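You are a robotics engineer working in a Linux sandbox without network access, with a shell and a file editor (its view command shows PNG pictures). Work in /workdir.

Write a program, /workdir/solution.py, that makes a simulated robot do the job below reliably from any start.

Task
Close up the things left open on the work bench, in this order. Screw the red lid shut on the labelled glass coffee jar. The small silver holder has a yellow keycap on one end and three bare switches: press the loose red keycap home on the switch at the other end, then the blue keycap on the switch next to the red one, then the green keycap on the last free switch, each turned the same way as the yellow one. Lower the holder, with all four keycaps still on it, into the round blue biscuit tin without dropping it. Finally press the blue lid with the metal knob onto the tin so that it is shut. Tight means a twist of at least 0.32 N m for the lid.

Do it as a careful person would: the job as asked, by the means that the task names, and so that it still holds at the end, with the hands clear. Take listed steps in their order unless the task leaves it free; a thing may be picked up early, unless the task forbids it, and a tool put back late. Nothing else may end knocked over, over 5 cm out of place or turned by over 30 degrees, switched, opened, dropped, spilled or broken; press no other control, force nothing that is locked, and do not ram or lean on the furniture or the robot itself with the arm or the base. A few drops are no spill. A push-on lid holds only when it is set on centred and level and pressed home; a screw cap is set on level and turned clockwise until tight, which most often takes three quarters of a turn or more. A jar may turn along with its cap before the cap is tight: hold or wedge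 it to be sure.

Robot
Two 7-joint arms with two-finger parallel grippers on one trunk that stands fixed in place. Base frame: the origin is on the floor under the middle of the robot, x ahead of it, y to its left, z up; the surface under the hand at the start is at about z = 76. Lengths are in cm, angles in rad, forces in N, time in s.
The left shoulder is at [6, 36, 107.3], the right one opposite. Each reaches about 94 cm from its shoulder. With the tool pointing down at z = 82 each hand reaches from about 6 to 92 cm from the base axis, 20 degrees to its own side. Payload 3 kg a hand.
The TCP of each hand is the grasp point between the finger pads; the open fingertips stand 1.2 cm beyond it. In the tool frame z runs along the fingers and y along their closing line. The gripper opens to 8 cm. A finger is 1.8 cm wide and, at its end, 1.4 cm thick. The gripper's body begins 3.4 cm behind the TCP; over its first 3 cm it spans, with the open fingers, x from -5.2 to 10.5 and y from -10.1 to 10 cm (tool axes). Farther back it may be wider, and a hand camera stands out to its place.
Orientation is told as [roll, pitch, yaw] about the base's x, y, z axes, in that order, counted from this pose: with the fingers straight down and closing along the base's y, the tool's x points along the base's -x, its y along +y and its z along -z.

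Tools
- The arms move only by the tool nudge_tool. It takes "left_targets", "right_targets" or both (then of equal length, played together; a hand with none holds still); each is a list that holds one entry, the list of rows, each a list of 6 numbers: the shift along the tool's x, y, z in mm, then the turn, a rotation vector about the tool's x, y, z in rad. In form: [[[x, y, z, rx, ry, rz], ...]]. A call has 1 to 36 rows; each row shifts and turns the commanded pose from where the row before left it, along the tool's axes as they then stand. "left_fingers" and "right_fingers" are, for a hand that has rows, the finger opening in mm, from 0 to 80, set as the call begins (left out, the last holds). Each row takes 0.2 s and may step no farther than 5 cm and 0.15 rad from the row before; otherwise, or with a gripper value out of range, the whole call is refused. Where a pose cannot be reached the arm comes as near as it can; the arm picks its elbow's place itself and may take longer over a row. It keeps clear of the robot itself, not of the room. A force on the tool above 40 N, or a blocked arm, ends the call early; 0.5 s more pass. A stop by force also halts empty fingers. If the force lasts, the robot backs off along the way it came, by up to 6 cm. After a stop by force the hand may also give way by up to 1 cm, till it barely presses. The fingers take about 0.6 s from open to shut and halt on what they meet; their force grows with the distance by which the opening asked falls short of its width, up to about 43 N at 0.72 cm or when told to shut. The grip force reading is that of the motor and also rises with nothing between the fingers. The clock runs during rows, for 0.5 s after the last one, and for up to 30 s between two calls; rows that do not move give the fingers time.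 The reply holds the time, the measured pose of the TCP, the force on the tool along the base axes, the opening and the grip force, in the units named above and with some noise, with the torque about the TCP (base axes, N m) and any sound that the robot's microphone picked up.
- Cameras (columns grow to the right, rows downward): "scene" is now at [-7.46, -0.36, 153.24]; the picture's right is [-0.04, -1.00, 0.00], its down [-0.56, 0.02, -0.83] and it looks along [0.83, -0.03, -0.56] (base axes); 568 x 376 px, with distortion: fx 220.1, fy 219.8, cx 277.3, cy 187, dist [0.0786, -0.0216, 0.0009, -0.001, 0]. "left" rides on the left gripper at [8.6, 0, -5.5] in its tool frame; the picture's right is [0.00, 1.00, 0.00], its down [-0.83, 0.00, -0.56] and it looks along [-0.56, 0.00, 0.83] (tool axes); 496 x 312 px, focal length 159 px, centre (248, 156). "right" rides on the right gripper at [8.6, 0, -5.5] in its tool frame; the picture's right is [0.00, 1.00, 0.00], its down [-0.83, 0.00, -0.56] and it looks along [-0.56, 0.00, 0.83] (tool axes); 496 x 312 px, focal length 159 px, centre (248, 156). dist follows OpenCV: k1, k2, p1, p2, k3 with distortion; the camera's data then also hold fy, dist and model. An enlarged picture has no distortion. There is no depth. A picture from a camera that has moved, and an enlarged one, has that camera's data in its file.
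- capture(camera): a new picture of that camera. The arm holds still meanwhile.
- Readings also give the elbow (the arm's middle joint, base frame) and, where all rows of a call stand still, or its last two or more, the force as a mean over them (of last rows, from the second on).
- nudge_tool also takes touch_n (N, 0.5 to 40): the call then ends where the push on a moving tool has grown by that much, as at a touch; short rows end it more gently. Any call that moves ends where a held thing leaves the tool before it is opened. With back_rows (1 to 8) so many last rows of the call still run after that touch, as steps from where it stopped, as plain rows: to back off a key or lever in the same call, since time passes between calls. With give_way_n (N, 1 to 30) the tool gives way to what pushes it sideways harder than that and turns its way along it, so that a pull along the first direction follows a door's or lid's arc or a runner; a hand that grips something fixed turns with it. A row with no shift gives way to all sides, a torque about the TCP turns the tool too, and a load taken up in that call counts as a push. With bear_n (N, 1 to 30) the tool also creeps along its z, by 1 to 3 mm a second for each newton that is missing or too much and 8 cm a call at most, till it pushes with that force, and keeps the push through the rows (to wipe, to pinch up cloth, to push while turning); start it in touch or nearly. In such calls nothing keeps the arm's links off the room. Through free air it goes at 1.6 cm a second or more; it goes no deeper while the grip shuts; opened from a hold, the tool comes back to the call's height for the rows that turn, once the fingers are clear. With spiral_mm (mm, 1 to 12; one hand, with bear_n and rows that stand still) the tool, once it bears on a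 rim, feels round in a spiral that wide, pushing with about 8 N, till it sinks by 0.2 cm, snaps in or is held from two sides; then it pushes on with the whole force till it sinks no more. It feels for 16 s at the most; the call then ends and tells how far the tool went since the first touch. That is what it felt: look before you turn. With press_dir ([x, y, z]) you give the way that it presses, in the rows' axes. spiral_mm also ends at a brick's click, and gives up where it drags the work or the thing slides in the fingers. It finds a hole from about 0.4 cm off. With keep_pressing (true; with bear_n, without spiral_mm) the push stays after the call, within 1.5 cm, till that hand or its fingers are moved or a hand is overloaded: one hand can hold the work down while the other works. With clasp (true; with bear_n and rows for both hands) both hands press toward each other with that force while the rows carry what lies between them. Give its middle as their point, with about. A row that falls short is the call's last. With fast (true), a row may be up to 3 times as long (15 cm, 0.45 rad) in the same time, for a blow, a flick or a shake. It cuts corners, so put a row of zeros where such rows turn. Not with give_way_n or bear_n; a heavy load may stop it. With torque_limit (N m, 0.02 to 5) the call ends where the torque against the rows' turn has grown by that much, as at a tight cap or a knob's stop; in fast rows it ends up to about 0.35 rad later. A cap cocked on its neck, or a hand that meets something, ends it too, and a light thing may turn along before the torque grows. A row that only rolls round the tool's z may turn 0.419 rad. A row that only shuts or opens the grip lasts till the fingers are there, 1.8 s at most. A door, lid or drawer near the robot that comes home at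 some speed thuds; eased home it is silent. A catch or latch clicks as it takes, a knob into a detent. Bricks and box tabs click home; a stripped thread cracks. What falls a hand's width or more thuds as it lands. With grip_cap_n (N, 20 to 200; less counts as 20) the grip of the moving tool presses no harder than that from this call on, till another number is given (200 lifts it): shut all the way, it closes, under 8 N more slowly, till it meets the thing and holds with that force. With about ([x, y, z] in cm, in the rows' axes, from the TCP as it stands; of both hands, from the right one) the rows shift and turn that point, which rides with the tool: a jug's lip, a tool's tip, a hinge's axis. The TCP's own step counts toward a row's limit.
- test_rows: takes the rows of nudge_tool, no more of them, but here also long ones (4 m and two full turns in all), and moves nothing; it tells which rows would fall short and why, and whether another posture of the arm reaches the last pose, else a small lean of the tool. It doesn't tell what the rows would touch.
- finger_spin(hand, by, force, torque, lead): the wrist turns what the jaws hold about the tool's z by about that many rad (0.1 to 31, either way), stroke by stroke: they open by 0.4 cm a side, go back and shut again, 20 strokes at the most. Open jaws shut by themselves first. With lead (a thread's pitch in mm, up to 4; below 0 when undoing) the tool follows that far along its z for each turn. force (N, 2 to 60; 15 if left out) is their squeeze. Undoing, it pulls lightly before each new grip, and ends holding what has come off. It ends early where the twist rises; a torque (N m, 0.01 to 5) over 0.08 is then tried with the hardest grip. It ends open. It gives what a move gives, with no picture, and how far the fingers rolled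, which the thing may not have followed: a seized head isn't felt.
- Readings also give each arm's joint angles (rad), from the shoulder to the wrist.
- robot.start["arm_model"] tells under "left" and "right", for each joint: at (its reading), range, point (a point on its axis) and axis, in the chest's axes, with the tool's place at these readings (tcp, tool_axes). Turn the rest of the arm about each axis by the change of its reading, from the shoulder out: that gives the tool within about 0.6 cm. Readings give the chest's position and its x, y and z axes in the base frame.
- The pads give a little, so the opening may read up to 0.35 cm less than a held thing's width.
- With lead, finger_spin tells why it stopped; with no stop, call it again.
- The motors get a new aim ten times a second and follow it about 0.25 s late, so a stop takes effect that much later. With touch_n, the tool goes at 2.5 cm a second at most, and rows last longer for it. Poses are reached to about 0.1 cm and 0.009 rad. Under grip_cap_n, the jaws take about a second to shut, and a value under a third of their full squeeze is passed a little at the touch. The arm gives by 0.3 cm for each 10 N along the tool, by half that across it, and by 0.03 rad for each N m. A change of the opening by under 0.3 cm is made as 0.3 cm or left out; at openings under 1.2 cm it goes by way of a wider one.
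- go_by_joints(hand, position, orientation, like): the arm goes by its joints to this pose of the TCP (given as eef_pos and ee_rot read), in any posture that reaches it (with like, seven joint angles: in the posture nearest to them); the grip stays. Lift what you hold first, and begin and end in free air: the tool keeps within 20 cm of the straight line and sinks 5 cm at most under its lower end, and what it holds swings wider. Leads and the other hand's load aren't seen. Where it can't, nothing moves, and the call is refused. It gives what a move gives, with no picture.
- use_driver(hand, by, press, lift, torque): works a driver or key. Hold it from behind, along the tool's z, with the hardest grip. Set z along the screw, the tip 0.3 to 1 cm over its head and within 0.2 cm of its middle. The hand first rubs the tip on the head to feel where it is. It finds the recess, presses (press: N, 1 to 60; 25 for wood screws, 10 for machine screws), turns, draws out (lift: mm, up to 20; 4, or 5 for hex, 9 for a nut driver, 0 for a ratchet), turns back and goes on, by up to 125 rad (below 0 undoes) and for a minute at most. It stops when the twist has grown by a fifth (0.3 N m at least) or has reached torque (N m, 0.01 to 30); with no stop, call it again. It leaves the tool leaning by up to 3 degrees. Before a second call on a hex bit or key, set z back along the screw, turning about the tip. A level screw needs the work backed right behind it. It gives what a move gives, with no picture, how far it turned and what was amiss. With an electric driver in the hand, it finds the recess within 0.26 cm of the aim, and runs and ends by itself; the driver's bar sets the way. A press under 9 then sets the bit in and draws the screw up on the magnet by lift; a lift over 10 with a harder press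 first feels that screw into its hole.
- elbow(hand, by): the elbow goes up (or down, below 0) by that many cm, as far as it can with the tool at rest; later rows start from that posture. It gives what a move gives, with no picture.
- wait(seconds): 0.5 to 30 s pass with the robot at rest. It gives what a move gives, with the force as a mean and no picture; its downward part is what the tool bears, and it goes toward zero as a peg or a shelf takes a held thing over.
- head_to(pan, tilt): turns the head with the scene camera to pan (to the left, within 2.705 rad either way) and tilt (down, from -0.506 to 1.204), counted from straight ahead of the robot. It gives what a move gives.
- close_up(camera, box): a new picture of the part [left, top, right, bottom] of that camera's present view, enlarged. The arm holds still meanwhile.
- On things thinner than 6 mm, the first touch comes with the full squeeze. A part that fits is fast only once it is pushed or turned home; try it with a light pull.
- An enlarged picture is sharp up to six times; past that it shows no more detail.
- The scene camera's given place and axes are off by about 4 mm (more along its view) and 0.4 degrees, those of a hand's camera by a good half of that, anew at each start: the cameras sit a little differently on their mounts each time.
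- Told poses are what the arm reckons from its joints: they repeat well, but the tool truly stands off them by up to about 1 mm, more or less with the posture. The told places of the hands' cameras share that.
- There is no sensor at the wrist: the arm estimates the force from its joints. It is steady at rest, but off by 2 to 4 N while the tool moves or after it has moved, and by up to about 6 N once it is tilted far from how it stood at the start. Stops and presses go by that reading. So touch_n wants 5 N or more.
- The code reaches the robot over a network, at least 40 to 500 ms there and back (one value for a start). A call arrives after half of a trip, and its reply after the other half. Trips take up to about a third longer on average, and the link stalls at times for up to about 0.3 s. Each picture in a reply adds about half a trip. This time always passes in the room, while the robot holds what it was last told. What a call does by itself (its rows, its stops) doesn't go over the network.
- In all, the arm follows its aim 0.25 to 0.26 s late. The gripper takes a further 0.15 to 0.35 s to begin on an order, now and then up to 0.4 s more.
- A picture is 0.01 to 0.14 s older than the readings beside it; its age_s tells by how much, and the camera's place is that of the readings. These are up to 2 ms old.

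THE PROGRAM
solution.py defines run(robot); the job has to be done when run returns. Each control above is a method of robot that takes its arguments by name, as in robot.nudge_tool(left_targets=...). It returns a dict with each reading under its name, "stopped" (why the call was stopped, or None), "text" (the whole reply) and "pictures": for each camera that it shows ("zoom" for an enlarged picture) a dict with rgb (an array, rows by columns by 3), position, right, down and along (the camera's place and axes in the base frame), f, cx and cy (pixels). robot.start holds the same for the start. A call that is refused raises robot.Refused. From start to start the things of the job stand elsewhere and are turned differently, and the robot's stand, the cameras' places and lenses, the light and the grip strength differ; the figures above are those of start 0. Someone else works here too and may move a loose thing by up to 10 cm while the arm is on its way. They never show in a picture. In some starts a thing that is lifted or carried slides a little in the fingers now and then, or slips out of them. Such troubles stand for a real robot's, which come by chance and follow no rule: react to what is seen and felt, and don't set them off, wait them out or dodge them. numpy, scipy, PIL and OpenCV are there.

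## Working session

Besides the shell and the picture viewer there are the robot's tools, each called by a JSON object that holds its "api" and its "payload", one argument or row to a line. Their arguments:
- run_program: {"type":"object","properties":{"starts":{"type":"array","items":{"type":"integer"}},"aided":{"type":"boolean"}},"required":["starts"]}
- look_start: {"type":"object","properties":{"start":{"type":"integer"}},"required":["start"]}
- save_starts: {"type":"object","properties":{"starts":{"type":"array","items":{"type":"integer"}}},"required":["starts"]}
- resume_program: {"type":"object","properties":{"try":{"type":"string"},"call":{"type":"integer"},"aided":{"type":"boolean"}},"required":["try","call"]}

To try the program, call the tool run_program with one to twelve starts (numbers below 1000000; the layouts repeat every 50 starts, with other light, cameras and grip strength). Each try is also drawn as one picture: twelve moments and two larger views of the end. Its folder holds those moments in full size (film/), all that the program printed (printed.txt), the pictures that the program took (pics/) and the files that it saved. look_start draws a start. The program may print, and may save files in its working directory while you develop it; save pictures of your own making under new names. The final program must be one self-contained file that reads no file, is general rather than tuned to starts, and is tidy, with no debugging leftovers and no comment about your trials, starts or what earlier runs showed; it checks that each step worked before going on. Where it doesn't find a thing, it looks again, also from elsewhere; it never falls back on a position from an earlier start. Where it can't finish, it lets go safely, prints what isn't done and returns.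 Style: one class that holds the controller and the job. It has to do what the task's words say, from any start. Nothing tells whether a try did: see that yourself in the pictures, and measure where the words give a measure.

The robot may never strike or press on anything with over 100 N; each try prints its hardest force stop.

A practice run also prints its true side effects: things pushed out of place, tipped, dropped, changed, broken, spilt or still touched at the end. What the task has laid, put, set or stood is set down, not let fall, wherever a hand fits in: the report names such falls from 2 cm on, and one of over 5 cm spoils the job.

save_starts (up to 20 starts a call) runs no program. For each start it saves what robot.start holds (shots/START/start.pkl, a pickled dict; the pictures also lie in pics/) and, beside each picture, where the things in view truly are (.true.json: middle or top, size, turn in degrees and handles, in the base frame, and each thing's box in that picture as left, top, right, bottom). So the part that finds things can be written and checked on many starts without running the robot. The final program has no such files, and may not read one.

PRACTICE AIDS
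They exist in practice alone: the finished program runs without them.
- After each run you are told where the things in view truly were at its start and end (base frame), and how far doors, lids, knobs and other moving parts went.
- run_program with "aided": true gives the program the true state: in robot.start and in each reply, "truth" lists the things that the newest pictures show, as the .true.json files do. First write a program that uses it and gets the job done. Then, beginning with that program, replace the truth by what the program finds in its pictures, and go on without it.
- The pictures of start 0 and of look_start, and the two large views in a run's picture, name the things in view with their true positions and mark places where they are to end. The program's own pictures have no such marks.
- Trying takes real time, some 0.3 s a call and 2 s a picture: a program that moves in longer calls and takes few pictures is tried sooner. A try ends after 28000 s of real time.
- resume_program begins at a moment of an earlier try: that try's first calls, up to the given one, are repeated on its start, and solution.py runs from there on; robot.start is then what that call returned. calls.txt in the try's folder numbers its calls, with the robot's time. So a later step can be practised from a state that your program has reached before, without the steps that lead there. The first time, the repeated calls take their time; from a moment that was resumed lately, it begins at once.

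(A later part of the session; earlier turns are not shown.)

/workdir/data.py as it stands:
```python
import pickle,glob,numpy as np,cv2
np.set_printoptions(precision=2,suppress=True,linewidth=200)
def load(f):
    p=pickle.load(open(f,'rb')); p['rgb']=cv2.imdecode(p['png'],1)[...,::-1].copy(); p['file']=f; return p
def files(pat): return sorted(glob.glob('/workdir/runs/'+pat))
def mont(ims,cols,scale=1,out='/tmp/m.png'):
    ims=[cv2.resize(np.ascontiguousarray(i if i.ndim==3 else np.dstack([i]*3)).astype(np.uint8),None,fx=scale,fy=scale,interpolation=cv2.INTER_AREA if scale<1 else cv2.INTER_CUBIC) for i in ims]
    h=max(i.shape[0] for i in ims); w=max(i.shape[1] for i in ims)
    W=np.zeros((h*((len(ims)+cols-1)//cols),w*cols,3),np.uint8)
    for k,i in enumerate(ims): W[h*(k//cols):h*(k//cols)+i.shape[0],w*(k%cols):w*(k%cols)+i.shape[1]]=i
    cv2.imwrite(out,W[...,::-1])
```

```bash
cd /workdir && cp job.py job_056.py && cp sol_dev.py solution.py && cat sol_dev.py && cat chk.py
```

```text
import sys; sys.path.insert(0,'/workdir')
import dev
def run(robot): dev.Logged(robot).run()
"""independent check of runs from the logged truth"""
import sys,re,glob
from data import *
from job import tool_axes,heading,wrap
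for d in sorted(glob.glob('/workdir/runs/'+sys.argv[1]+'*')):
    L=open(d+'/log.txt').read().split('\n'); out=[d.split('/')[-1]]
    fs=sorted(glob.glob(d+'/p*_z_tin.pkl'))
    if fs:
        T=pickle.load(open(fs[-1],'rb'))['truth']
        if 'holder' in T and 'yellow keycap' in T:
            H=T['holder']; u=heading(np.radians(H['yaw']))
            for c in ('red','blue','green','yellow'):
                t=T.get(c+' keycap')
                out.append('%s %.1f/%.1f/%d'%(c[0],np.subtract(t['centre'],H['centre'])@u,t['centre'][2]-H['centre'][2],np.degrees(wrap(np.radians(t['yaw']-T['yellow keycap']['yaw'])))) if t else c+'?')
            out.append('Htilt %s'%H['tilt'])
    tz=[re.search(r'Tz (\S+)',l).group(1) for l in L if 'twist_tight<' in l and 'stopped' in l and 'set_fingers' not in l]
    out.append('Tz '+','.join(tz)); out.append('snaps %d'%sum('heard: snap' in l for l in L))
    out.append('presses %d'%sum('lay_on_switch' in l and 'set_fingers<' in l for l in L)); out.append('putback %d'%sum('lower<put_back' in l for l in L))
    out.append('other '+str(set(re.findall(r'heard: (?!snap)[^\']*',' '.join(L)))))
    prev=None
    for l in L:
        m=re.match(r'\s*(\d+)\s+\S+ ([lr]) (\S+) \[(.*?)\].* g (\S+) \S+ \(\[(.*?)\], (\d+)\)',l)
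        if m:
            pose=np.array(m[4].split(),float); o=tool_axes(pose).T@(np.array(m[6].split(','),float)-pose[:3])
            if prev is not None and np.linalg.norm(o-prev[0])>.3 and not re.search('lower|pack_holder|press|coax|run_lid',m[3].split('<')[0]): out.append('\n    slide %s %s %s -> %s tilt %s->%s g %s'%(m[1],m[3],prev[0],o,prev[1],m[7],m[5]))
            prev=(o,m[7])
        elif re.match(r'\s*\d+\s+\S+ [lr] ',l): prev=None
    print(*out)
```

{"api": "run_program", "payload": {
  "starts": [223,224,225,226,227,228,229,230,231,232,233,234],
  "aided": true
}}

```text
start 223: the program ran to its end; ended at 792 s after 409 calls; force stops 1, the hardest at 40 N; side effects: none; picture: runs/057_start223/film.png
truly, at the start (base frame, cm): coffee jar middle [66.5, 46.8, 84.1], turned 144.0 degrees; keycap holder middle [74.5, 10.5, 77.0], turned 157.0 degrees; biscuit tin middle [70.0, -17.0, 80.2], turned -90.0 degrees; lid middle [49.0, 24.0, 77.3], turned -90.0 degrees; lid middle [50.5, -6.0, 77.7], turned -90.0 degrees; blue keycap middle [61.0, 20.0, 76.5], turned 0.0 degrees; green keycap middle [69.0, 0.0, 76.5], turned 0.0 degrees; red keycap middle [69.0, 20.0, 76.5], turned 0.0 degrees; cell tester middle [75.0, 34.0, 77.8], turned -90.0 degrees
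truly, at the end (base frame, cm): coffee jar middle [66.5, 46.8, 84.1], turned 146.0 degrees; keycap holder middle [73.0, -14.5, 77.4], turned -59.0 degrees; biscuit tin middle [69.6, -17.3, 80.2], turned -90.0 degrees; cross screwdriver middle [45.0, -55.0, 77.5], turned -90.0 degrees; spare orange thumb stick middle [57.2, -54.6, 81.1], turned to 0.0 degrees (shut 0.0, open 22.0); spare blue thumb stick middle [57.2, -48.9, 81.1], turned to 0.0 degrees (shut 0.0, open 22.0); lid middle [66.5, 46.8, 91.3], turned 110.0 degrees; game controller middle [55.9, -52.0, 78.2], turned -90.0 degrees; spare direction pad middle [58.1, -47.1, 80.3], slid to -0.0 (shut 0.0, open 0.2)
truly, parts that move: spare orange thumb stick turns from 0 (shut) to 22 (open) degrees: 0 at the start, 0 to 0 on the way, 0 at the end; spare blue thumb stick turns from 0 (shut) to 22 (open) degrees: 0 at the start, 0 to 0 on the way, 0 at the end; spare direction pad slides from 0 (shut) to 2 (open) mm: -0 at the start, -0 to -0 on the way, -0 at the end; charger switch turns from 10 (shut) to -10 (open) degrees: 10 at the start, 10 to 10 on the way, 10 at the end; test button slides from 0 (shut) to 2 (open) mm: -0 at the start, -0 to -0 on the way, -0 at the end; kitchen scale tare button slides from 0 (shut) to 2 (open) mm: -0 at the start, -0 to -0 on the way, -0 at the end; spare back bumper slides from 0 (shut) to 1 (open) mm: -0 at the start, -0 to -0 on the way, -0 at the end; spare next bumper slides from 0 (shut) to 1 (open) mm: -0 at the start, -0 to -0 on the way, -0 at the end
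trouble: the green keycap lies awkwardly

start 224: the program ran to its end; ended at 617 s after 305 calls; force stops 0; side effects: none; picture: runs/057_start224/film.png
truly, at the start (base frame, cm): coffee jar middle [51.1, 37.0, 84.1], turned -43.0 degrees; keycap holder middle [63.9, 4.6, 77.0], turned 15.0 degrees; biscuit tin middle [70.0, -22.0, 80.2], turned -90.0 degrees; lid middle [50.5, -11.0, 77.7], turned -90.0 degrees; lid middle [49.0, 19.0, 77.3], turned -90.0 degrees; cell tester middle [75.0, 29.0, 77.8], turned -90.0 degrees; blue keycap middle [61.0, 15.0, 76.5], turned 0.0 degrees; charger switch middle [77.0, 41.6, 78.9], turned to 10.0 degrees (shut 10.0, open -10.0); red keycap middle [69.0, 15.0, 76.5], turned 0.0 degrees; green keycap middle [69.0, -5.0, 76.5], turned 0.0 degrees; yellow keycap middle [67.7, 5.6, 78.5], turned 15.0 degrees; microfibre cloth middle [95.9, 32.4, 127.0], its own corners [[82.4, 49.3, 122.8], [82.9, 17.1, 122.3], [111.2, 16.1, 127.4], [111.4, 48.5, 127.3]], 94% lying open; cell charger middle [82.0, 45.0, 78.1], turned -90.0 degrees; spare direction pad middle [58.1, -52.1, 80.3], slid to -0.0 (shut 0.0, open 0.2); spare blue thumb stick middle [57.2, -54.0, 81.1], turned to 0.0 degrees (shut 0.0, open 22.0); rechargeable cell middle [90.5, 34.7, 76.9], turned 7.0 degrees
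truly, at the end (base frame, cm): coffee jar middle [51.4, 37.0, 84.1], turned -53.0 degrees; keycap holder middle [73.0, -19.4, 77.4], turned 121.0 degrees; biscuit tin middle [69.7, -22.2, 80.2], turned -90.0 degrees; lid middle [51.4, 37.0, 91.3], turned 88.0 degrees; cross screwdriver middle [45.0, -60.0, 77.5], turned -90.0 degrees; spare blue thumb stick middle [57.2, -54.0, 81.1], turned to 0.0 degrees (shut 0.0, open 22.0); spare orange thumb stick middle [57.2, -59.7, 81.1], turned to 0.0 degrees (shut 0.0, open 22.0); spare direction pad middle [58.1, -52.1, 80.3], slid to -0.0 (shut 0.0, open 0.2); game controller middle [55.9, -57.0, 78.2], turned -90.0 degrees
truly, parts that move: charger switch turns from 10 (shut) to -10 (open) degrees: 10 at the start, 10 to 10 on the way, 10 at the end; spare direction pad slides from 0 (shut) to 2 (open) mm: -0 at the start, -0 to -0 on the way, -0 at the end; spare blue thumb stick turns from 0 (shut) to 22 (open) degrees: 0 at the start, 0 to 0 on the way, 0 at the end; spare orange thumb stick turns from 0 (shut) to 22 (open) degrees: 0 at the start, 0 to 0 on the way, 0 at the end; test button slides from 0 (shut) to 2 (open) mm: -0 at the start, -0 to -0 on the way, -0 at the end; spare back bumper slides from 0 (shut) to 1 (open) mm: -0 at the start, -0 to -0 on the way, -0 at the end; tester bay spring slides from 0 (shut) to 3 (open) mm: -0 at the start, -0 to -0 on the way, -0 at the end; spray bottle trigger turns from 0 (shut) to 20 (open) degrees: -0 at the start, -0 to -0 on the way, -0 at the end

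start 225: the program ran to its end; ended at 659 s after 326 calls; force stops 0; side effects: none; picture: runs/057_start225/film.png
truly, at the start (base frame, cm): coffee jar middle [49.5, 40.3, 84.1], turned 127.0 degrees; keycap holder middle [76.9, 6.9, 77.0], turned -28.0 degrees; biscuit tin middle [75.0, -17.0, 80.2], turned -90.0 degrees; lid middle [55.5, -6.0, 77.7], turned -90.0 degrees; lid middle [54.0, 24.0, 77.3], turned -90.0 degrees; green keycap middle [74.0, 0.0, 76.5], turned 0.0 degrees; blue keycap middle [66.0, 20.0, 76.5], turned 0.0 degrees; yellow keycap middle [80.3, 5.1, 78.5], turned -28.0 degrees; red keycap middle [74.0, 20.0, 76.5], turned 0.0 degrees; spare direction pad middle [63.1, -47.1, 80.3], slid to -0.0 (shut 0.0, open 0.2)
truly, at the end (base frame, cm): coffee jar middle [49.4, 40.3, 84.1], turned 130.0 degrees; keycap holder middle [73.8, -20.7, 77.4], turned -30.0 degrees; biscuit tin middle [75.3, -16.6, 80.2], turned -90.0 degrees; lid middle [49.4, 40.3, 91.3], turned 105.0 degrees; cross screwdriver middle [50.0, -55.0, 77.5], turned -90.0 degrees; game controller middle [60.9, -52.0, 78.2], turned -90.0 degrees
truly, parts that move: spare direction pad slides from 0 (shut) to 2 (open) mm: -0 at the start, -0 to -0 on the way, -0 at the end; spare orange thumb stick turns from 0 (shut) to 22 (open) degrees: 0 at the start, 0 to 0 on the way, 0 at the end; spare blue thumb stick turns from 0 (shut) to 22 (open) degrees: 0 at the start, 0 to 0 on the way, 0 at the end; charger switch turns from 10 (shut) to -10 (open) degrees: 10 at the start, 10 to 10 on the way, 10 at the end; test button slides from 0 (shut) to 2 (open) mm: -0 at the start, -0 to -0 on the way, -0 at the end; kitchen scale tare button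 slides from 0 (shut) to 2 (open) mm: -0 at the start, -0 to -0 on the way, -0 at the end; tester bay spring slides from 0 (shut) to 3 (open) mm: -0 at the start, -0 to -0 on the way, -0 at the end; left dock contact slides from 0 (shut) to 2 (open) mm: -0 at the start, -0 to -0 on the way, -0 at the end

start 226: the program ran to its end; ended at 680 s after 338 calls; force stops 0; side effects: none; picture: runs/057_start226/film.png
truly, at the start (base frame, cm): coffee jar middle [59.5, 45.5, 84.1], turned 164.0 degrees; keycap holder middle [69.0, 3.3, 77.0], turned -41.0 degrees; biscuit tin middle [70.0, -22.0, 80.2], turned -90.0 degrees; lid middle [50.5, -11.0, 77.7], turned -90.0 degrees; lid middle [49.0, 19.0, 77.3], turned -90.0 degrees; microfibre cloth middle [95.9, 32.4, 127.0], its own corners [[82.4, 49.3, 122.8], [82.9, 17.1, 122.3], [111.2, 16.1, 127.4], [111.4, 48.5, 127.3]], 94% lying open; blue keycap middle [61.0, 15.0, 76.5], turned 0.0 degrees; green keycap middle [69.0, -5.0, 76.5], turned 0.0 degrees; cell tester middle [75.0, 29.0, 77.8], turned -90.0 degrees; red keycap middle [69.0, 15.0, 76.5], turned 0.0 degrees; spare direction pad middle [58.1, -52.1, 80.3], slid to -0.0 (shut 0.0, open 0.2); spare blue thumb stick middle [57.2, -54.0, 81.1], turned to 0.0 degrees (shut 0.0, open 22.0); charger switch middle [77.0, 41.6, 78.9], turned to 10.0 degrees (shut 10.0, open -10.0); yellow keycap middle [71.9, 0.7, 78.5], turned -41.0 degrees
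truly, at the end (base frame, cm): coffee jar middle [59.6, 45.7, 84.1], turned 166.0 degrees; keycap holder middle [73.3, -19.5, 77.4], turned 121.0 degrees; biscuit tin middle [69.6, -22.2, 80.2], turned -90.0 degrees; lid middle [59.6, 45.7, 91.3], turned 109.0 degrees; cross screwdriver middle [45.0, -60.0, 77.5], turned -90.0 degrees; spare blue thumb stick middle [57.2, -54.0, 81.1], turned to 0.0 degrees (shut 0.0, open 22.0); spare orange thumb stick middle [57.2, -59.7, 81.1], turned to 0.0 degrees (shut 0.0, open 22.0); game controller middle [55.9, -57.0, 78.2], turned -90.0 degrees
truly, parts that move: spare direction pad slides from 0 (shut) to 2 (open) mm: -0 at the start, -0 to -0 on the way, -0 at the end; spare blue thumb stick turns from 0 (shut) to 22 (open) degrees: 0 at the start, 0 to 0 on the way, 0 at the end; charger switch turns from 10 (shut) to -10 (open) degrees: 10 at the start, 10 to 10 on the way, 10 at the end; spare orange thumb stick turns from 0 (shut) to 22 (open) degrees: 0 at the start, 0 to 0 on the way, 0 at the end; test button slides from 0 (shut) to 2 (open) mm: -0 at the start, -0 to -0 on the way, -0 at the end; spare back bumper slides from 0 (shut) to 1 (open) mm: -0 at the start, -0 to -0 on the way, -0 at the end; tester bay spring slides from 0 (shut) to 3 (open) mm: -0 at the start, -0 to -0 on the way, -0 at the end; left dock contact slides from 0 (shut) to 2 (open) mm: -0 at the start, -0 to -0 on the way, -0 at the end

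start 227: the program ran to its end; ended at 587 s after 306 calls; force stops 1, the hardest at 40 N; side effects: none; picture: runs/057_start227/film.png
truly, at the start (base frame, cm): coffee jar middle [53.6, 49.8, 84.1], turned 72.0 degrees; keycap holder middle [68.0, 9.3, 77.0], turned 171.0 degrees; biscuit tin middle [65.0, -17.0, 80.2], turned -90.0 degrees; lid middle [44.0, 24.0, 77.3], turned -90.0 degrees; blue keycap middle [56.0, 20.0, 76.5], turned 0.0 degrees; lid middle [45.5, -6.0, 77.7], turned -90.0 degrees; spare direction pad middle [53.1, -47.1, 80.3], slid to -0.0 (shut 0.0, open 0.2); controller dock middle [84.0, -26.0, 78.1], turned -90.0 degrees; green keycap middle [64.0, 0.0, 76.5], turned 0.0 degrees; spare back bumper middle [55.5, -48.0, 79.8], slid to -0.0 (shut 0.0, open 0.1); notebook middle [93.8, -19.1, 127.6], turned -93.0 degrees; spare brake trigger middle [56.0, -47.6, 78.8], slid to -0.0 (shut 0.0, open 0.4); spare blue thumb stick middle [52.2, -49.0, 81.1], turned to 0.0 degrees (shut 0.0, open 22.0); red keycap middle [64.0, 20.0, 76.5], turned 0.0 degrees; yellow keycap middle [64.2, 9.9, 78.5], turned 171.0 degrees; kitchen scale middle [72.0, -47.0, 76.9], turned -90.0 degrees
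truly, at the end (base frame, cm): coffee jar middle [53.8, 49.5, 84.1], turned 75.0 degrees; keycap holder middle [62.7, -20.3, 77.4], turned 135.0 degrees; biscuit tin middle [65.0, -17.0, 80.2], turned -90.0 degrees; lid middle [53.8, 49.5, 91.3], turned 117.0 degrees; cross screwdriver middle [40.0, -55.0, 77.5], turned -90.0 degrees; spare orange thumb stick middle [52.2, -54.7, 81.1], turned to 0.0 degrees (shut 0.0, open 22.0); game controller middle [50.9, -52.0, 78.2], turned -90.0 degrees
truly, parts that move: spare direction pad slides from 0 (shut) to 2 (open) mm: -0 at the start, -0 to -0 on the way, -0 at the end; spare back bumper slides from 0 (shut) to 1 (open) mm: -0 at the start, -0 to -0 on the way, -0 at the end; spare brake trigger slides from 0 (shut) to 4 (open) mm: -0 at the start, -0 to -0 on the way, -0 at the end; spare blue thumb stick turns from 0 (shut) to 22 (open) degrees: 0 at the start, 0 to 0 on the way, 0 at the end; spare orange thumb stick turns from 0 (shut) to 22 (open) degrees: 0 at the start, 0 to 0 on the way, 0 at the end; spare controller two button slides from 0 (shut) to 2 (open) mm: -0 at the start, -0 to -0 on the way, -0 at the end; spare next bumper slides from 0 (shut) to 1 (open) mm: -0 at the start, -0 to -0 on the way, -0 at the end; spare throttle trigger slides from 0 (shut) to 4 (open) mm: -0 at the start, -0 to -0 on the way, -0 at the end

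start 228: the program ran to its end; ended at 621 s after 318 calls; force stops 0; side effects: none; picture: runs/057_start228/film.png
truly, at the start (base frame, cm): coffee jar middle [57.8, 25.5, 84.1], turned -172.0 degrees; keycap holder middle [74.1, 4.1, 77.0], turned -167.0 degrees; biscuit tin middle [70.0, -27.0, 80.2], turned -90.0 degrees; test button middle [75.0, 26.2, 78.1], slid to -0.0 (shut 0.0, open 0.2); cell tester middle [75.0, 24.0, 77.8], turned -90.0 degrees; lid middle [49.0, 14.0, 77.3], turned -90.0 degrees; blue keycap middle [61.0, 10.0, 76.5], turned 0.0 degrees; red keycap middle [69.0, 10.0, 76.5], turned 0.0 degrees; charger switch middle [77.0, 36.6, 78.9], turned to 10.0 degrees (shut 10.0, open -10.0); lid middle [50.5, -16.0, 77.7], turned -90.0 degrees; yellow keycap middle [70.3, 3.2, 78.5], turned -167.0 degrees; microfibre cloth middle [95.9, 27.4, 127.0], its own corners [[82.4, 44.3, 122.8], [82.9, 12.1, 122.3], [111.2, 11.1, 127.4], [111.4, 43.5, 127.3]], 94% lying open; cell charger middle [82.0, 40.0, 78.1], turned -90.0 degrees; spare direction pad middle [58.1, -57.1, 80.3], slid to -0.0 (shut 0.0, open 0.2); spare blue thumb stick middle [57.2, -59.0, 81.1], turned to 0.0 degrees (shut 0.0, open 22.0); rechargeable cell middle [90.9, 26.8, 76.9], turned 7.0 degrees
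truly, at the end (base frame, cm): coffee jar middle [58.3, 25.4, 84.1], turned 172.0 degrees; keycap holder middle [73.7, -25.4, 77.4], turned -75.0 degrees; biscuit tin middle [69.6, -27.2, 80.2], turned -90.0 degrees; cross screwdriver middle [45.0, -65.0, 77.5], turned -90.0 degrees; game controller middle [55.9, -62.0, 78.2], turned -90.0 degrees; lid middle [58.3, 25.4, 91.3], turned 70.0 degrees
truly, parts that move: test button slides from 0 (shut) to 2 (open) mm: -0 at the start, -0 to -0 on the way, -0 at the end; charger switch turns from 10 (shut) to -10 (open) degrees: 10 at the start, 10 to 10 on the way, 10 at the end; spare direction pad slides from 0 (shut) to 2 (open) mm: -0 at the start, -0 to -0 on the way, -0 at the end; spare blue thumb stick turns from 0 (shut) to 22 (open) degrees: 0 at the start, 0 to 0 on the way, 0 at the end; spare orange thumb stick turns from 0 (shut) to 22 (open) degrees: 0 at the start, 0 to 0 on the way, 0 at the end; spare back bumper slides from 0 (shut) to 1 (open) mm: -0 at the start, -0 to -0 on the way, -0 at the end; tester bay spring slides from 0 (shut) to 3 (open) mm: -0 at the start, -0 to -0 on the way, -0 at the end; spray bottle trigger turns from 0 (shut) to 20 (open) degrees: -0 at the start, -0 to -0 on the way, -0 at the end

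start 229: the program ran to its end; ended at 758 s after 324 calls; force stops 0; side effects: none; picture: runs/057_start229/film.png
truly, at the start (base frame, cm): coffee jar middle [43.8, 39.0, 84.1], turned 84.0 degrees; keycap holder middle [69.0, 5.3, 77.0], turned -45.0 degrees; biscuit tin middle [70.0, -22.0, 80.2], turned -90.0 degrees; lid middle [49.0, 19.0, 77.3], turned -90.0 degrees; cell tester middle [75.0, 29.0, 77.8], turned -90.0 degrees; blue keycap middle [61.0, 15.0, 76.5], turned 0.0 degrees; charger switch middle [77.0, 41.6, 78.9], turned to 10.0 degrees (shut 10.0, open -10.0); red keycap middle [69.0, 15.0, 76.5], turned 0.0 degrees; lid middle [50.5, -11.0, 77.7], turned -90.0 degrees; microfibre cloth middle [95.9, 32.4, 127.0], its own corners [[82.4, 49.3, 122.8], [82.9, 17.1, 122.3], [111.2, 16.2, 127.4], [111.4, 48.5, 127.3]], 94% lying open; spare direction pad middle [58.1, -52.1, 80.3], slid to -0.0 (shut 0.0, open 0.2); spare blue thumb stick middle [57.2, -53.9, 81.1], turned to 0.0 degrees (shut 0.0, open 22.0); spare back bumper middle [60.5, -53.0, 79.8], slid to -0.0 (shut 0.0, open 0.1); cell charger middle [82.0, 45.0, 78.1], turned -90.0 degrees; yellow keycap middle [71.8, 2.5, 78.5], turned -45.0 degrees; notebook middle [98.8, -24.1, 127.6], turned -93.0 degrees
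truly, at the end (base frame, cm): coffee jar middle [45.2, 38.9, 84.1], turned 84.0 degrees; keycap holder middle [73.2, -19.6, 77.4], turned 121.0 degrees; biscuit tin middle [69.6, -22.3, 80.2], turned -90.0 degrees; lid middle [45.2, 38.9, 91.3], turned 102.0 degrees; cross screwdriver middle [45.0, -60.0, 77.5], turned -90.0 degrees; game controller middle [55.9, -57.0, 78.2], turned -90.0 degrees
truly, parts that move: charger switch turns from 10 (shut) to -10 (open) degrees: 10 at the start, 10 to 10 on the way, 10 at the end; spare direction pad slides from 0 (shut) to 2 (open) mm: -0 at the start, -0 to -0 on the way, -0 at the end; spare blue thumb stick turns from 0 (shut) to 22 (open) degrees: 0 at the start, 0 to 0 on the way, 0 at the end; spare back bumper slides from 0 (shut) to 1 (open) mm: -0 at the start, -0 to -0 on the way, -0 at the end; spare orange thumb stick turns from 0 (shut) to 22 (open) degrees: 0 at the start, 0 to 0 on the way, 0 at the end; test button slides from 0 (shut) to 2 (open) mm: -0 at the start, -0 to -0 on the way, -0 at the end; tester bay spring slides from 0 (shut) to 3 (open) mm: -0 at the start, -0 to -0 on the way, -0 at the end; left dock contact slides from 0 (shut) to 2 (open) mm: -0 at the start, -0 to -0 on the way, -0 at the end

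start 230: the program ran to its end; ended at 664 s after 311 calls; force stops 0; side effects: none; picture: runs/057_start230/film.png
truly, at the start (base frame, cm): coffee jar middle [39.4, 2.4, 84.1], turned 65.0 degrees; keycap holder middle [62.9, 0.9, 77.0], turned 116.0 degrees; biscuit tin middle [65.0, -27.0, 80.2], turned -90.0 degrees; lid middle [44.0, 14.0, 77.3], turned -90.0 degrees; lid middle [45.5, -16.0, 77.7], turned -90.0 degrees; blue keycap middle [56.0, 10.0, 76.5], turned 0.0 degrees; yellow keycap middle [61.2, 4.4, 78.5], turned 116.0 degrees; red keycap middle [64.0, 10.0, 76.5], turned 0.0 degrees; cell tester middle [70.0, 24.0, 77.8], turned -90.0 degrees; microfibre cloth middle [90.9, 27.4, 127.0], its own corners [[77.4, 44.3, 122.8], [77.9, 12.1, 122.3], [106.2, 11.1, 127.4], [106.4, 43.5, 127.3]], 94% lying open; charger switch middle [72.0, 36.6, 78.9], turned to 10.0 degrees (shut 10.0, open -10.0); green keycap middle [64.0, -10.0, 76.5], turned 0.0 degrees
truly, at the end (base frame, cm): coffee jar middle [39.6, 2.2, 84.1], turned 64.0 degrees; keycap holder middle [68.8, -25.4, 77.4], turned 104.0 degrees; biscuit tin middle [64.7, -27.2, 80.2], turned -90.0 degrees; cross screwdriver middle [40.0, -65.0, 77.5], turned -90.0 degrees; game controller middle [50.9, -62.0, 78.2], turned -90.0 degrees; sticky notes middle [63.5, 62.0, 76.5], turned -85.0 degrees
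truly, parts that move: charger switch turns from 10 (shut) to -10 (open) degrees: 10 at the start, 10 to 10 on the way, 10 at the end; spare blue thumb stick turns from 0 (shut) to 22 (open) degrees: 0 at the start, 0 to 0 on the way, 0 at the end; spare orange thumb stick turns from 0 (shut) to 22 (open) degrees: 0 at the start, 0 to 0 on the way, 0 at the end; spare direction pad slides from 0 (shut) to 2 (open) mm: -0 at the start, -0 to -0 on the way, -0 at the end; test button slides from 0 (shut) to 2 (open) mm: -0 at the start, -0 to -0 on the way, -0 at the end; tester bay spring slides from 0 (shut) to 3 (open) mm: -0 at the start, -0 to -0 on the way, -0 at the end; spare back bumper slides from 0 (shut) to 1 (open) mm: -0 at the start, -0 to -0 on the way, -0 at the end; spare brake trigger slides from 0 (shut) to 4 (open) mm: -0 at the start, -0 to -0 on the way, -0 at the end

start 231: the program ran to its end; ended at 606 s after 305 calls; force stops 0; side effects: none; picture: runs/057_start231/film.png
truly, at the start (base frame, cm): coffee jar middle [59.6, 45.0, 84.1], turned -162.0 degrees; keycap holder middle [65.9, 8.6, 77.0], turned -164.0 degrees; biscuit tin middle [65.0, -22.0, 80.2], turned -90.0 degrees; lid middle [44.0, 19.0, 77.3], turned -90.0 degrees; lid middle [45.5, -11.0, 77.7], turned -90.0 degrees; blue keycap middle [56.0, 15.0, 76.5], turned 0.0 degrees; yellow keycap middle [62.1, 7.5, 78.5], turned -164.0 degrees; red keycap middle [64.0, 15.0, 76.5], turned 0.0 degrees; green keycap middle [64.0, -5.0, 76.5], turned 0.0 degrees; cell tester middle [70.0, 29.0, 77.8], turned -90.0 degrees; spare direction pad middle [53.1, -52.1, 80.3], slid to -0.0 (shut 0.0, open 0.2); charger switch middle [72.0, 41.6, 78.9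], turned to 10.0 degrees (shut 10.0, open -10.0)
truly, at the end (base frame, cm): coffee jar middle [59.6, 45.0, 84.1], turned -160.0 degrees; keycap holder middle [62.9, -25.2, 77.4], turned 135.0 degrees; biscuit tin middle [65.7, -21.6, 80.2], turned -90.0 degrees; cross screwdriver middle [40.0, -60.0, 77.5], turned -90.0 degrees; lid middle [59.6, 45.0, 91.3], turned 108.0 degrees; game controller middle [50.9, -57.0, 78.2], turned -90.0 degrees
truly, parts that move: spare direction pad slides from 0 (shut) to 2 (open) mm: -0 at the start, -0 to -0 on the way, -0 at the end; charger switch turns from 10 (shut) to -10 (open) degrees: 10 at the start, 10 to 10 on the way, 10 at the end; spare blue thumb stick turns from 0 (shut) to 22 (open) degrees: 0 at the start, 0 to 0 on the way, 0 at the end; spare orange thumb stick turns from 0 (shut) to 22 (open) degrees: 0 at the start, 0 to 0 on the way, 0 at the end; spare back bumper slides from 0 (shut) to 1 (open) mm: -0 at the start, -0 to -0 on the way, -0 at the end; test button slides from 0 (shut) to 2 (open) mm: -0 at the start, -0 to -0 on the way, -0 at the end; kitchen scale tare button slides from 0 (shut) to 2 (open) mm: -0 at the start, -0 to -0 on the way, -0 at the end; spare brake trigger slides from 0 (shut) to 4 (open) mm: -0 at the start, -0 to -0 on the way, -0 at the end

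start 232: the program ran to its end; ended at 745 s after 421 calls; force stops 0; side effects: none; picture: runs/057_start232/film.png
truly, at the start (base frame, cm): coffee jar middle [51.0, 7.3, 84.1], turned -145.0 degrees; keycap holder middle [68.3, 8.3, 77.0], turned 3.0 degrees; biscuit tin middle [70.0, -22.0, 80.2], turned -90.0 degrees; yellow keycap middle [72.2, 8.5, 78.5], turned 3.0 degrees; blue keycap middle [61.0, 15.0, 76.5], turned 0.0 degrees; red keycap middle [69.0, 15.0, 76.5], turned 0.0 degrees; spare direction pad middle [58.1, -52.1, 80.3], slid to -0.0 (shut 0.0, open 0.2); lid middle [49.0, 19.0, 77.3], turned -90.0 degrees; spare blue thumb stick middle [57.2, -54.0, 81.1], turned to 0.0 degrees (shut 0.0, open 22.0); spare back bumper middle [60.5, -53.0, 79.8], slid to -0.0 (shut 0.0, open 0.1); lid middle [50.5, -11.0, 77.7], turned -90.0 degrees; test button middle [75.0, 31.2, 78.1], slid to -0.0 (shut 0.0, open 0.2); cell tester middle [75.0, 29.0, 77.8], turned -90.0 degrees; green keycap middle [69.0, -5.0, 76.5], turned 0.0 degrees; game controller middle [55.9, -57.0, 78.2], turned -90.0 degrees; spare orange thumb stick middle [57.2, -59.7, 81.1], turned to 0.0 degrees (shut 0.0, open 22.0)
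truly, at the end (base frame, cm): coffee jar middle [51.2, 7.6, 84.1], turned -145.0 degrees; keycap holder middle [73.2, -19.5, 77.4], turned -60.0 degrees; biscuit tin middle [70.1, -22.0, 80.2], turned -90.0 degrees; cross screwdriver middle [45.0, -60.0, 77.5], turned -90.0 degrees; game controller middle [55.9, -57.0, 78.2], turned -90.0 degrees
truly, parts that move: spare direction pad slides from 0 (shut) to 2 (open) mm: -0 at the start, -0 to -0 on the way, -0 at the end; spare blue thumb stick turns from 0 (shut) to 22 (open) degrees: 0 at the start, 0 to 0 on the way, 0 at the end; spare back bumper slides from 0 (shut) to 1 (open) mm: -0 at the start, -0 to -0 on the way, -0 at the end; test button slides from 0 (shut) to 2 (open) mm: -0 at the start, -0 to -0 on the way, -0 at the end; spare orange thumb stick turns from 0 (shut) to 22 (open) degrees: 0 at the start, 0 to 0 on the way, 0 at the end; spare next bumper slides from 0 (shut) to 1 (open) mm: -0 at the start, -0 to -0 on the way, -0 at the end; charger switch turns from 10 (shut) to -10 (open) degrees: 10 at the start, 10 to 10 on the way, 10 at the end; tester bay spring slides from 0 (shut) to 3 (open) mm: -0 at the start, -0 to -0 on the way, -0 at the end

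start 233: the program ran to its end; ended at 837 s after 396 calls; force stops 0; side effects: none; picture: runs/057_start233/film.png
truly, at the start (base frame, cm): coffee jar middle [65.3, 22.9, 84.1], turned 139.0 degrees; keycap holder middle [70.5, 3.6, 77.0], turned 100.0 degrees; biscuit tin middle [75.0, -22.0, 80.2], turned -90.0 degrees; lid middle [54.0, 19.0, 77.3], turned -90.0 degrees; lid middle [55.5, -11.0, 77.7], turned -90.0 degrees; blue keycap middle [66.0, 15.0, 76.5], turned 0.0 degrees; yellow keycap middle [69.8, 7.4, 78.5], turned 100.0 degrees; red keycap middle [74.0, 15.0, 76.5], turned 0.0 degrees
truly, at the end (base frame, cm): coffee jar middle [65.1, 22.8, 84.1], turned 141.0 degrees; keycap holder middle [72.6, -25.5, 77.4], turned -43.0 degrees; biscuit tin middle [75.5, -21.6, 80.2], turned -90.0 degrees; cross screwdriver middle [50.0, -60.0, 77.5], turned -90.0 degrees; game controller middle [60.9, -57.0, 78.2], turned -90.0 degrees
truly, parts that move: spare orange thumb stick turns from 0 (shut) to 22 (open) degrees: 0 at the start, 0 to 0 on the way, 0 at the end; charger switch turns from 10 (shut) to -10 (open) degrees: 10 at the start, 10 to 10 on the way, 10 at the end; test button slides from 0 (shut) to 2 (open) mm: -0 at the start, -0 to -0 on the way, -0 at the end; spare direction pad slides from 0 (shut) to 2 (open) mm: -0 at the start, -0 to -0 on the way, -0 at the end; spare blue thumb stick turns from 0 (shut) to 22 (open) degrees: 0 at the start, 0 to 0 on the way, 0 at the end; tester bay spring slides from 0 (shut) to 3 (open) mm: -0 at the start, -0 to -0 on the way, -0 at the end; left dock contact slides from 0 (shut) to 2 (open) mm: -0 at the start, -0 to -0 on the way, -0 at the end; right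 dock contact slides from 0 (shut) to 2 (open) mm: -0 at the start, -0 to -0 on the way, -0 at the end

start 234: the program ran to its end; ended at 617 s after 325 calls; force stops 0; side effects: none; picture: runs/057_start234/film.png
truly, at the start (base frame, cm): coffee jar middle [40.2, 43.5, 84.1], turned 109.0 degrees; keycap holder middle [67.7, 7.4, 77.0], turned 28.0 degrees; biscuit tin middle [65.0, -22.0, 80.2], turned -90.0 degrees; lid middle [45.5, -11.0, 77.7], turned -90.0 degrees; green keycap middle [64.0, -5.0, 76.5], turned 0.0 degrees; lid middle [44.0, 19.0, 77.3], turned -90.0 degrees; microfibre cloth middle [90.9, 32.4, 127.0], its own corners [[77.4, 49.3, 122.8], [77.9, 17.1, 122.3], [106.2, 16.1, 127.4], [106.4, 48.5, 127.3]], 94% lying open; blue keycap middle [56.0, 15.0, 76.5], turned 0.0 degrees; test button middle [70.0, 31.2, 78.1], slid to -0.0 (shut 0.0, open 0.2); cell tester middle [70.0, 29.0, 77.8], turned -90.0 degrees; red keycap middle [64.0, 15.0, 76.5], turned 0.0 degrees; notebook middle [93.8, -24.1, 127.6], turned -93.0 degrees
truly, at the end (base frame, cm): coffee jar middle [41.7, 43.4, 84.1], turned 110.0 degrees; keycap holder middle [62.8, -25.4, 77.4], turned -46.0 degrees; biscuit tin middle [65.0, -22.0, 80.2], turned -90.0 degrees; lid middle [41.7, 43.4, 91.3], turned 111.0 degrees; cross screwdriver middle [40.0, -60.0, 77.5], turned -90.0 degrees; spare blue thumb stick middle [52.2, -54.0, 81.1], turned to 0.0 degrees (shut 0.0, open 22.0); spare orange thumb stick middle [52.2, -59.7, 81.1], turned to 0.0 degrees (shut 0.0, open 22.0); game controller middle [50.9, -57.0, 78.2], turned -90.0 degrees
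truly, parts that move: test button slides from 0 (shut) to 2 (open) mm: -0 at the start, -0 to -0 on the way, -0 at the end; spare blue thumb stick turns from 0 (shut) to 22 (open) degrees: 0 at the start, 0 to 0 on the way, 0 at the end; spare orange thumb stick turns from 0 (shut) to 22 (open) degrees: 0 at the start, 0 to 0 on the way, 0 at the end; spare direction pad slides from 0 (shut) to 2 (open) mm: -0 at the start, -0 to -0 on the way, -0 at the end; spare back bumper slides from 0 (shut) to 1 (open) mm: -0 at the start, -0 to -0 on the way, -0 at the end; kitchen scale tare button slides from 0 (shut) to 2 (open) mm: -0 at the start, -0 to -0 on the way, -0 at the end; charger switch turns from 10 (shut) to -10 (open) degrees: 10 at the start, 10 to 10 on the way, 10 at the end; spare brake trigger slides from 0 (shut) to 4 (open) mm: -0 at the start, -0 to -0 on the way, -0 at the end
```

```bash
cd /workdir && cp job.py solution.py; python chk.py 057 | cut -c1-230; grep -nE "TROUBLE|leant|REFUSED|40 N" runs/057_*/log.txt | cut -c1-240; grep -c "not done" runs/057_*/log.txt
```

```text
057_start223 r -3.9/1.5/0 b -1.3/1.5/0 g 1.4/1.5/0 y 4.0/1.5/0 Htilt 0 Tz 0.15,0.04 snaps 4 presses 3 putback 4 other set()
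057_start224 r -3.9/1.5/0 b -1.3/1.5/0 g 1.3/1.5/0 y 3.9/1.5/0 Htilt 0 Tz -0.17,-0.04 snaps 4 presses 3 putback 4 other set() 
    slide 251 lay_on_switch<fit_keycap<_run_code [-0.13  0.06  0.89] -> [-0.12 -0.12  0.57] tilt 8->2 g 1.64
057_start225 r -3.9/1.5/2 b -1.3/1.5/0 g 1.3/1.5/0 y 3.9/1.5/0 Htilt 0 Tz -0.48,-0.06 snaps 4 presses 3 putback 4 other set()
057_start226 r -3.9/1.5/0 b -1.3/1.5/0 g 1.3/1.5/-4 y 3.9/1.5/0 Htilt 0 Tz -0.33,-0.28 snaps 4 presses 3 putback 5 other set()
057_start227 r -3.9/1.5/0 b -1.3/1.5/0 g 1.3/1.5/0 y 3.9/1.5/0 Htilt 0 Tz -0.24,-0.27 snaps 4 presses 3 putback 3 other set()
057_start228 r -3.9/1.5/0 b -1.3/1.5/0 g 1.3/1.5/0 y 3.9/1.5/0 Htilt 0 Tz -0.02,-0.09 snaps 4 presses 4 putback 2 other set()
057_start229 r -3.9/1.5/2 b -1.3/1.5/0 g 1.3/1.5/0 y 3.9/1.5/0 Htilt 0 Tz 0.06,-0.28 snaps 4 presses 3 putback 4 other set()
057_start230 r -3.9/1.5/0 b -1.3/1.5/0 g 1.2/1.5/0 y 3.9/1.5/0 Htilt 0 Tz -0.02,-0.24,-0.33 snaps 4 presses 3 putback 3 other set()
057_start231 r -3.9/1.5/0 b -1.3/1.5/0 g 1.3/1.5/0 y 3.9/1.5/0 Htilt 0 Tz 0.25,0.22,0.36 snaps 4 presses 3 putback 3 other set()
057_start232 r -3.9/1.5/0 b -1.3/1.5/2 g 1.3/1.5/0 y 3.9/1.5/0 Htilt 0 Tz -0.16,-0.11 snaps 4 presses 3 putback 8 other set()
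057_start233 r -3.8/1.5/0 b -1.3/1.5/0 g 1.3/1.5/0 y 4.0/1.5/0 Htilt 0 Tz 0.31,0.02 snaps 4 presses 3 putback 5 other set()
057_start234 r -4.0/1.5/0 b -1.3/1.5/0 g 1.3/1.5/0 y 3.9/1.5/0 Htilt 0 Tz 0.28,0.19,0.18 snaps 4 presses 3 putback 4 other set()
runs/057_start223/log.txt:372:241 484.6 l set_fingers<pinch_keycap<take [68.11  1.64 78.13 -0.58 -0.01  0.  ] F [1.3, 0.7, 5.8] Tz -0.09 g 1.33 3.1  ['stopped in row 1 (left hand): the force on the tool passed its limit at 40 N (the reading
runs/057_start223/log.txt:382:TROUBLE Trouble('the green keycap lies awkwardly') 
runs/057_start227/log.txt:339:224 443.1 l set_fingers<pinch_keycap<take [63.8   0.45 77.23 -1.98  0.    0.  ] F [0.2, 0.9, 1.7] Tz 0.0 g 1.68 4.9  ['stopped in row 1 (left hand): the force on the tool passed its limit at 40 N (the readings 
runs/057_start223/log.txt:0
runs/057_start224/log.txt:0
runs/057_start225/log.txt:0
runs/057_start226/log.txt:0
runs/057_start227/log.txt:0
runs/057_start228/log.txt:0
runs/057_start229/log.txt:0
runs/057_start230/log.txt:0
runs/057_start231/log.txt:0
runs/057_start232/log.txt:0
runs/057_start233/log.txt:0
runs/057_start234/log.txt:0
```

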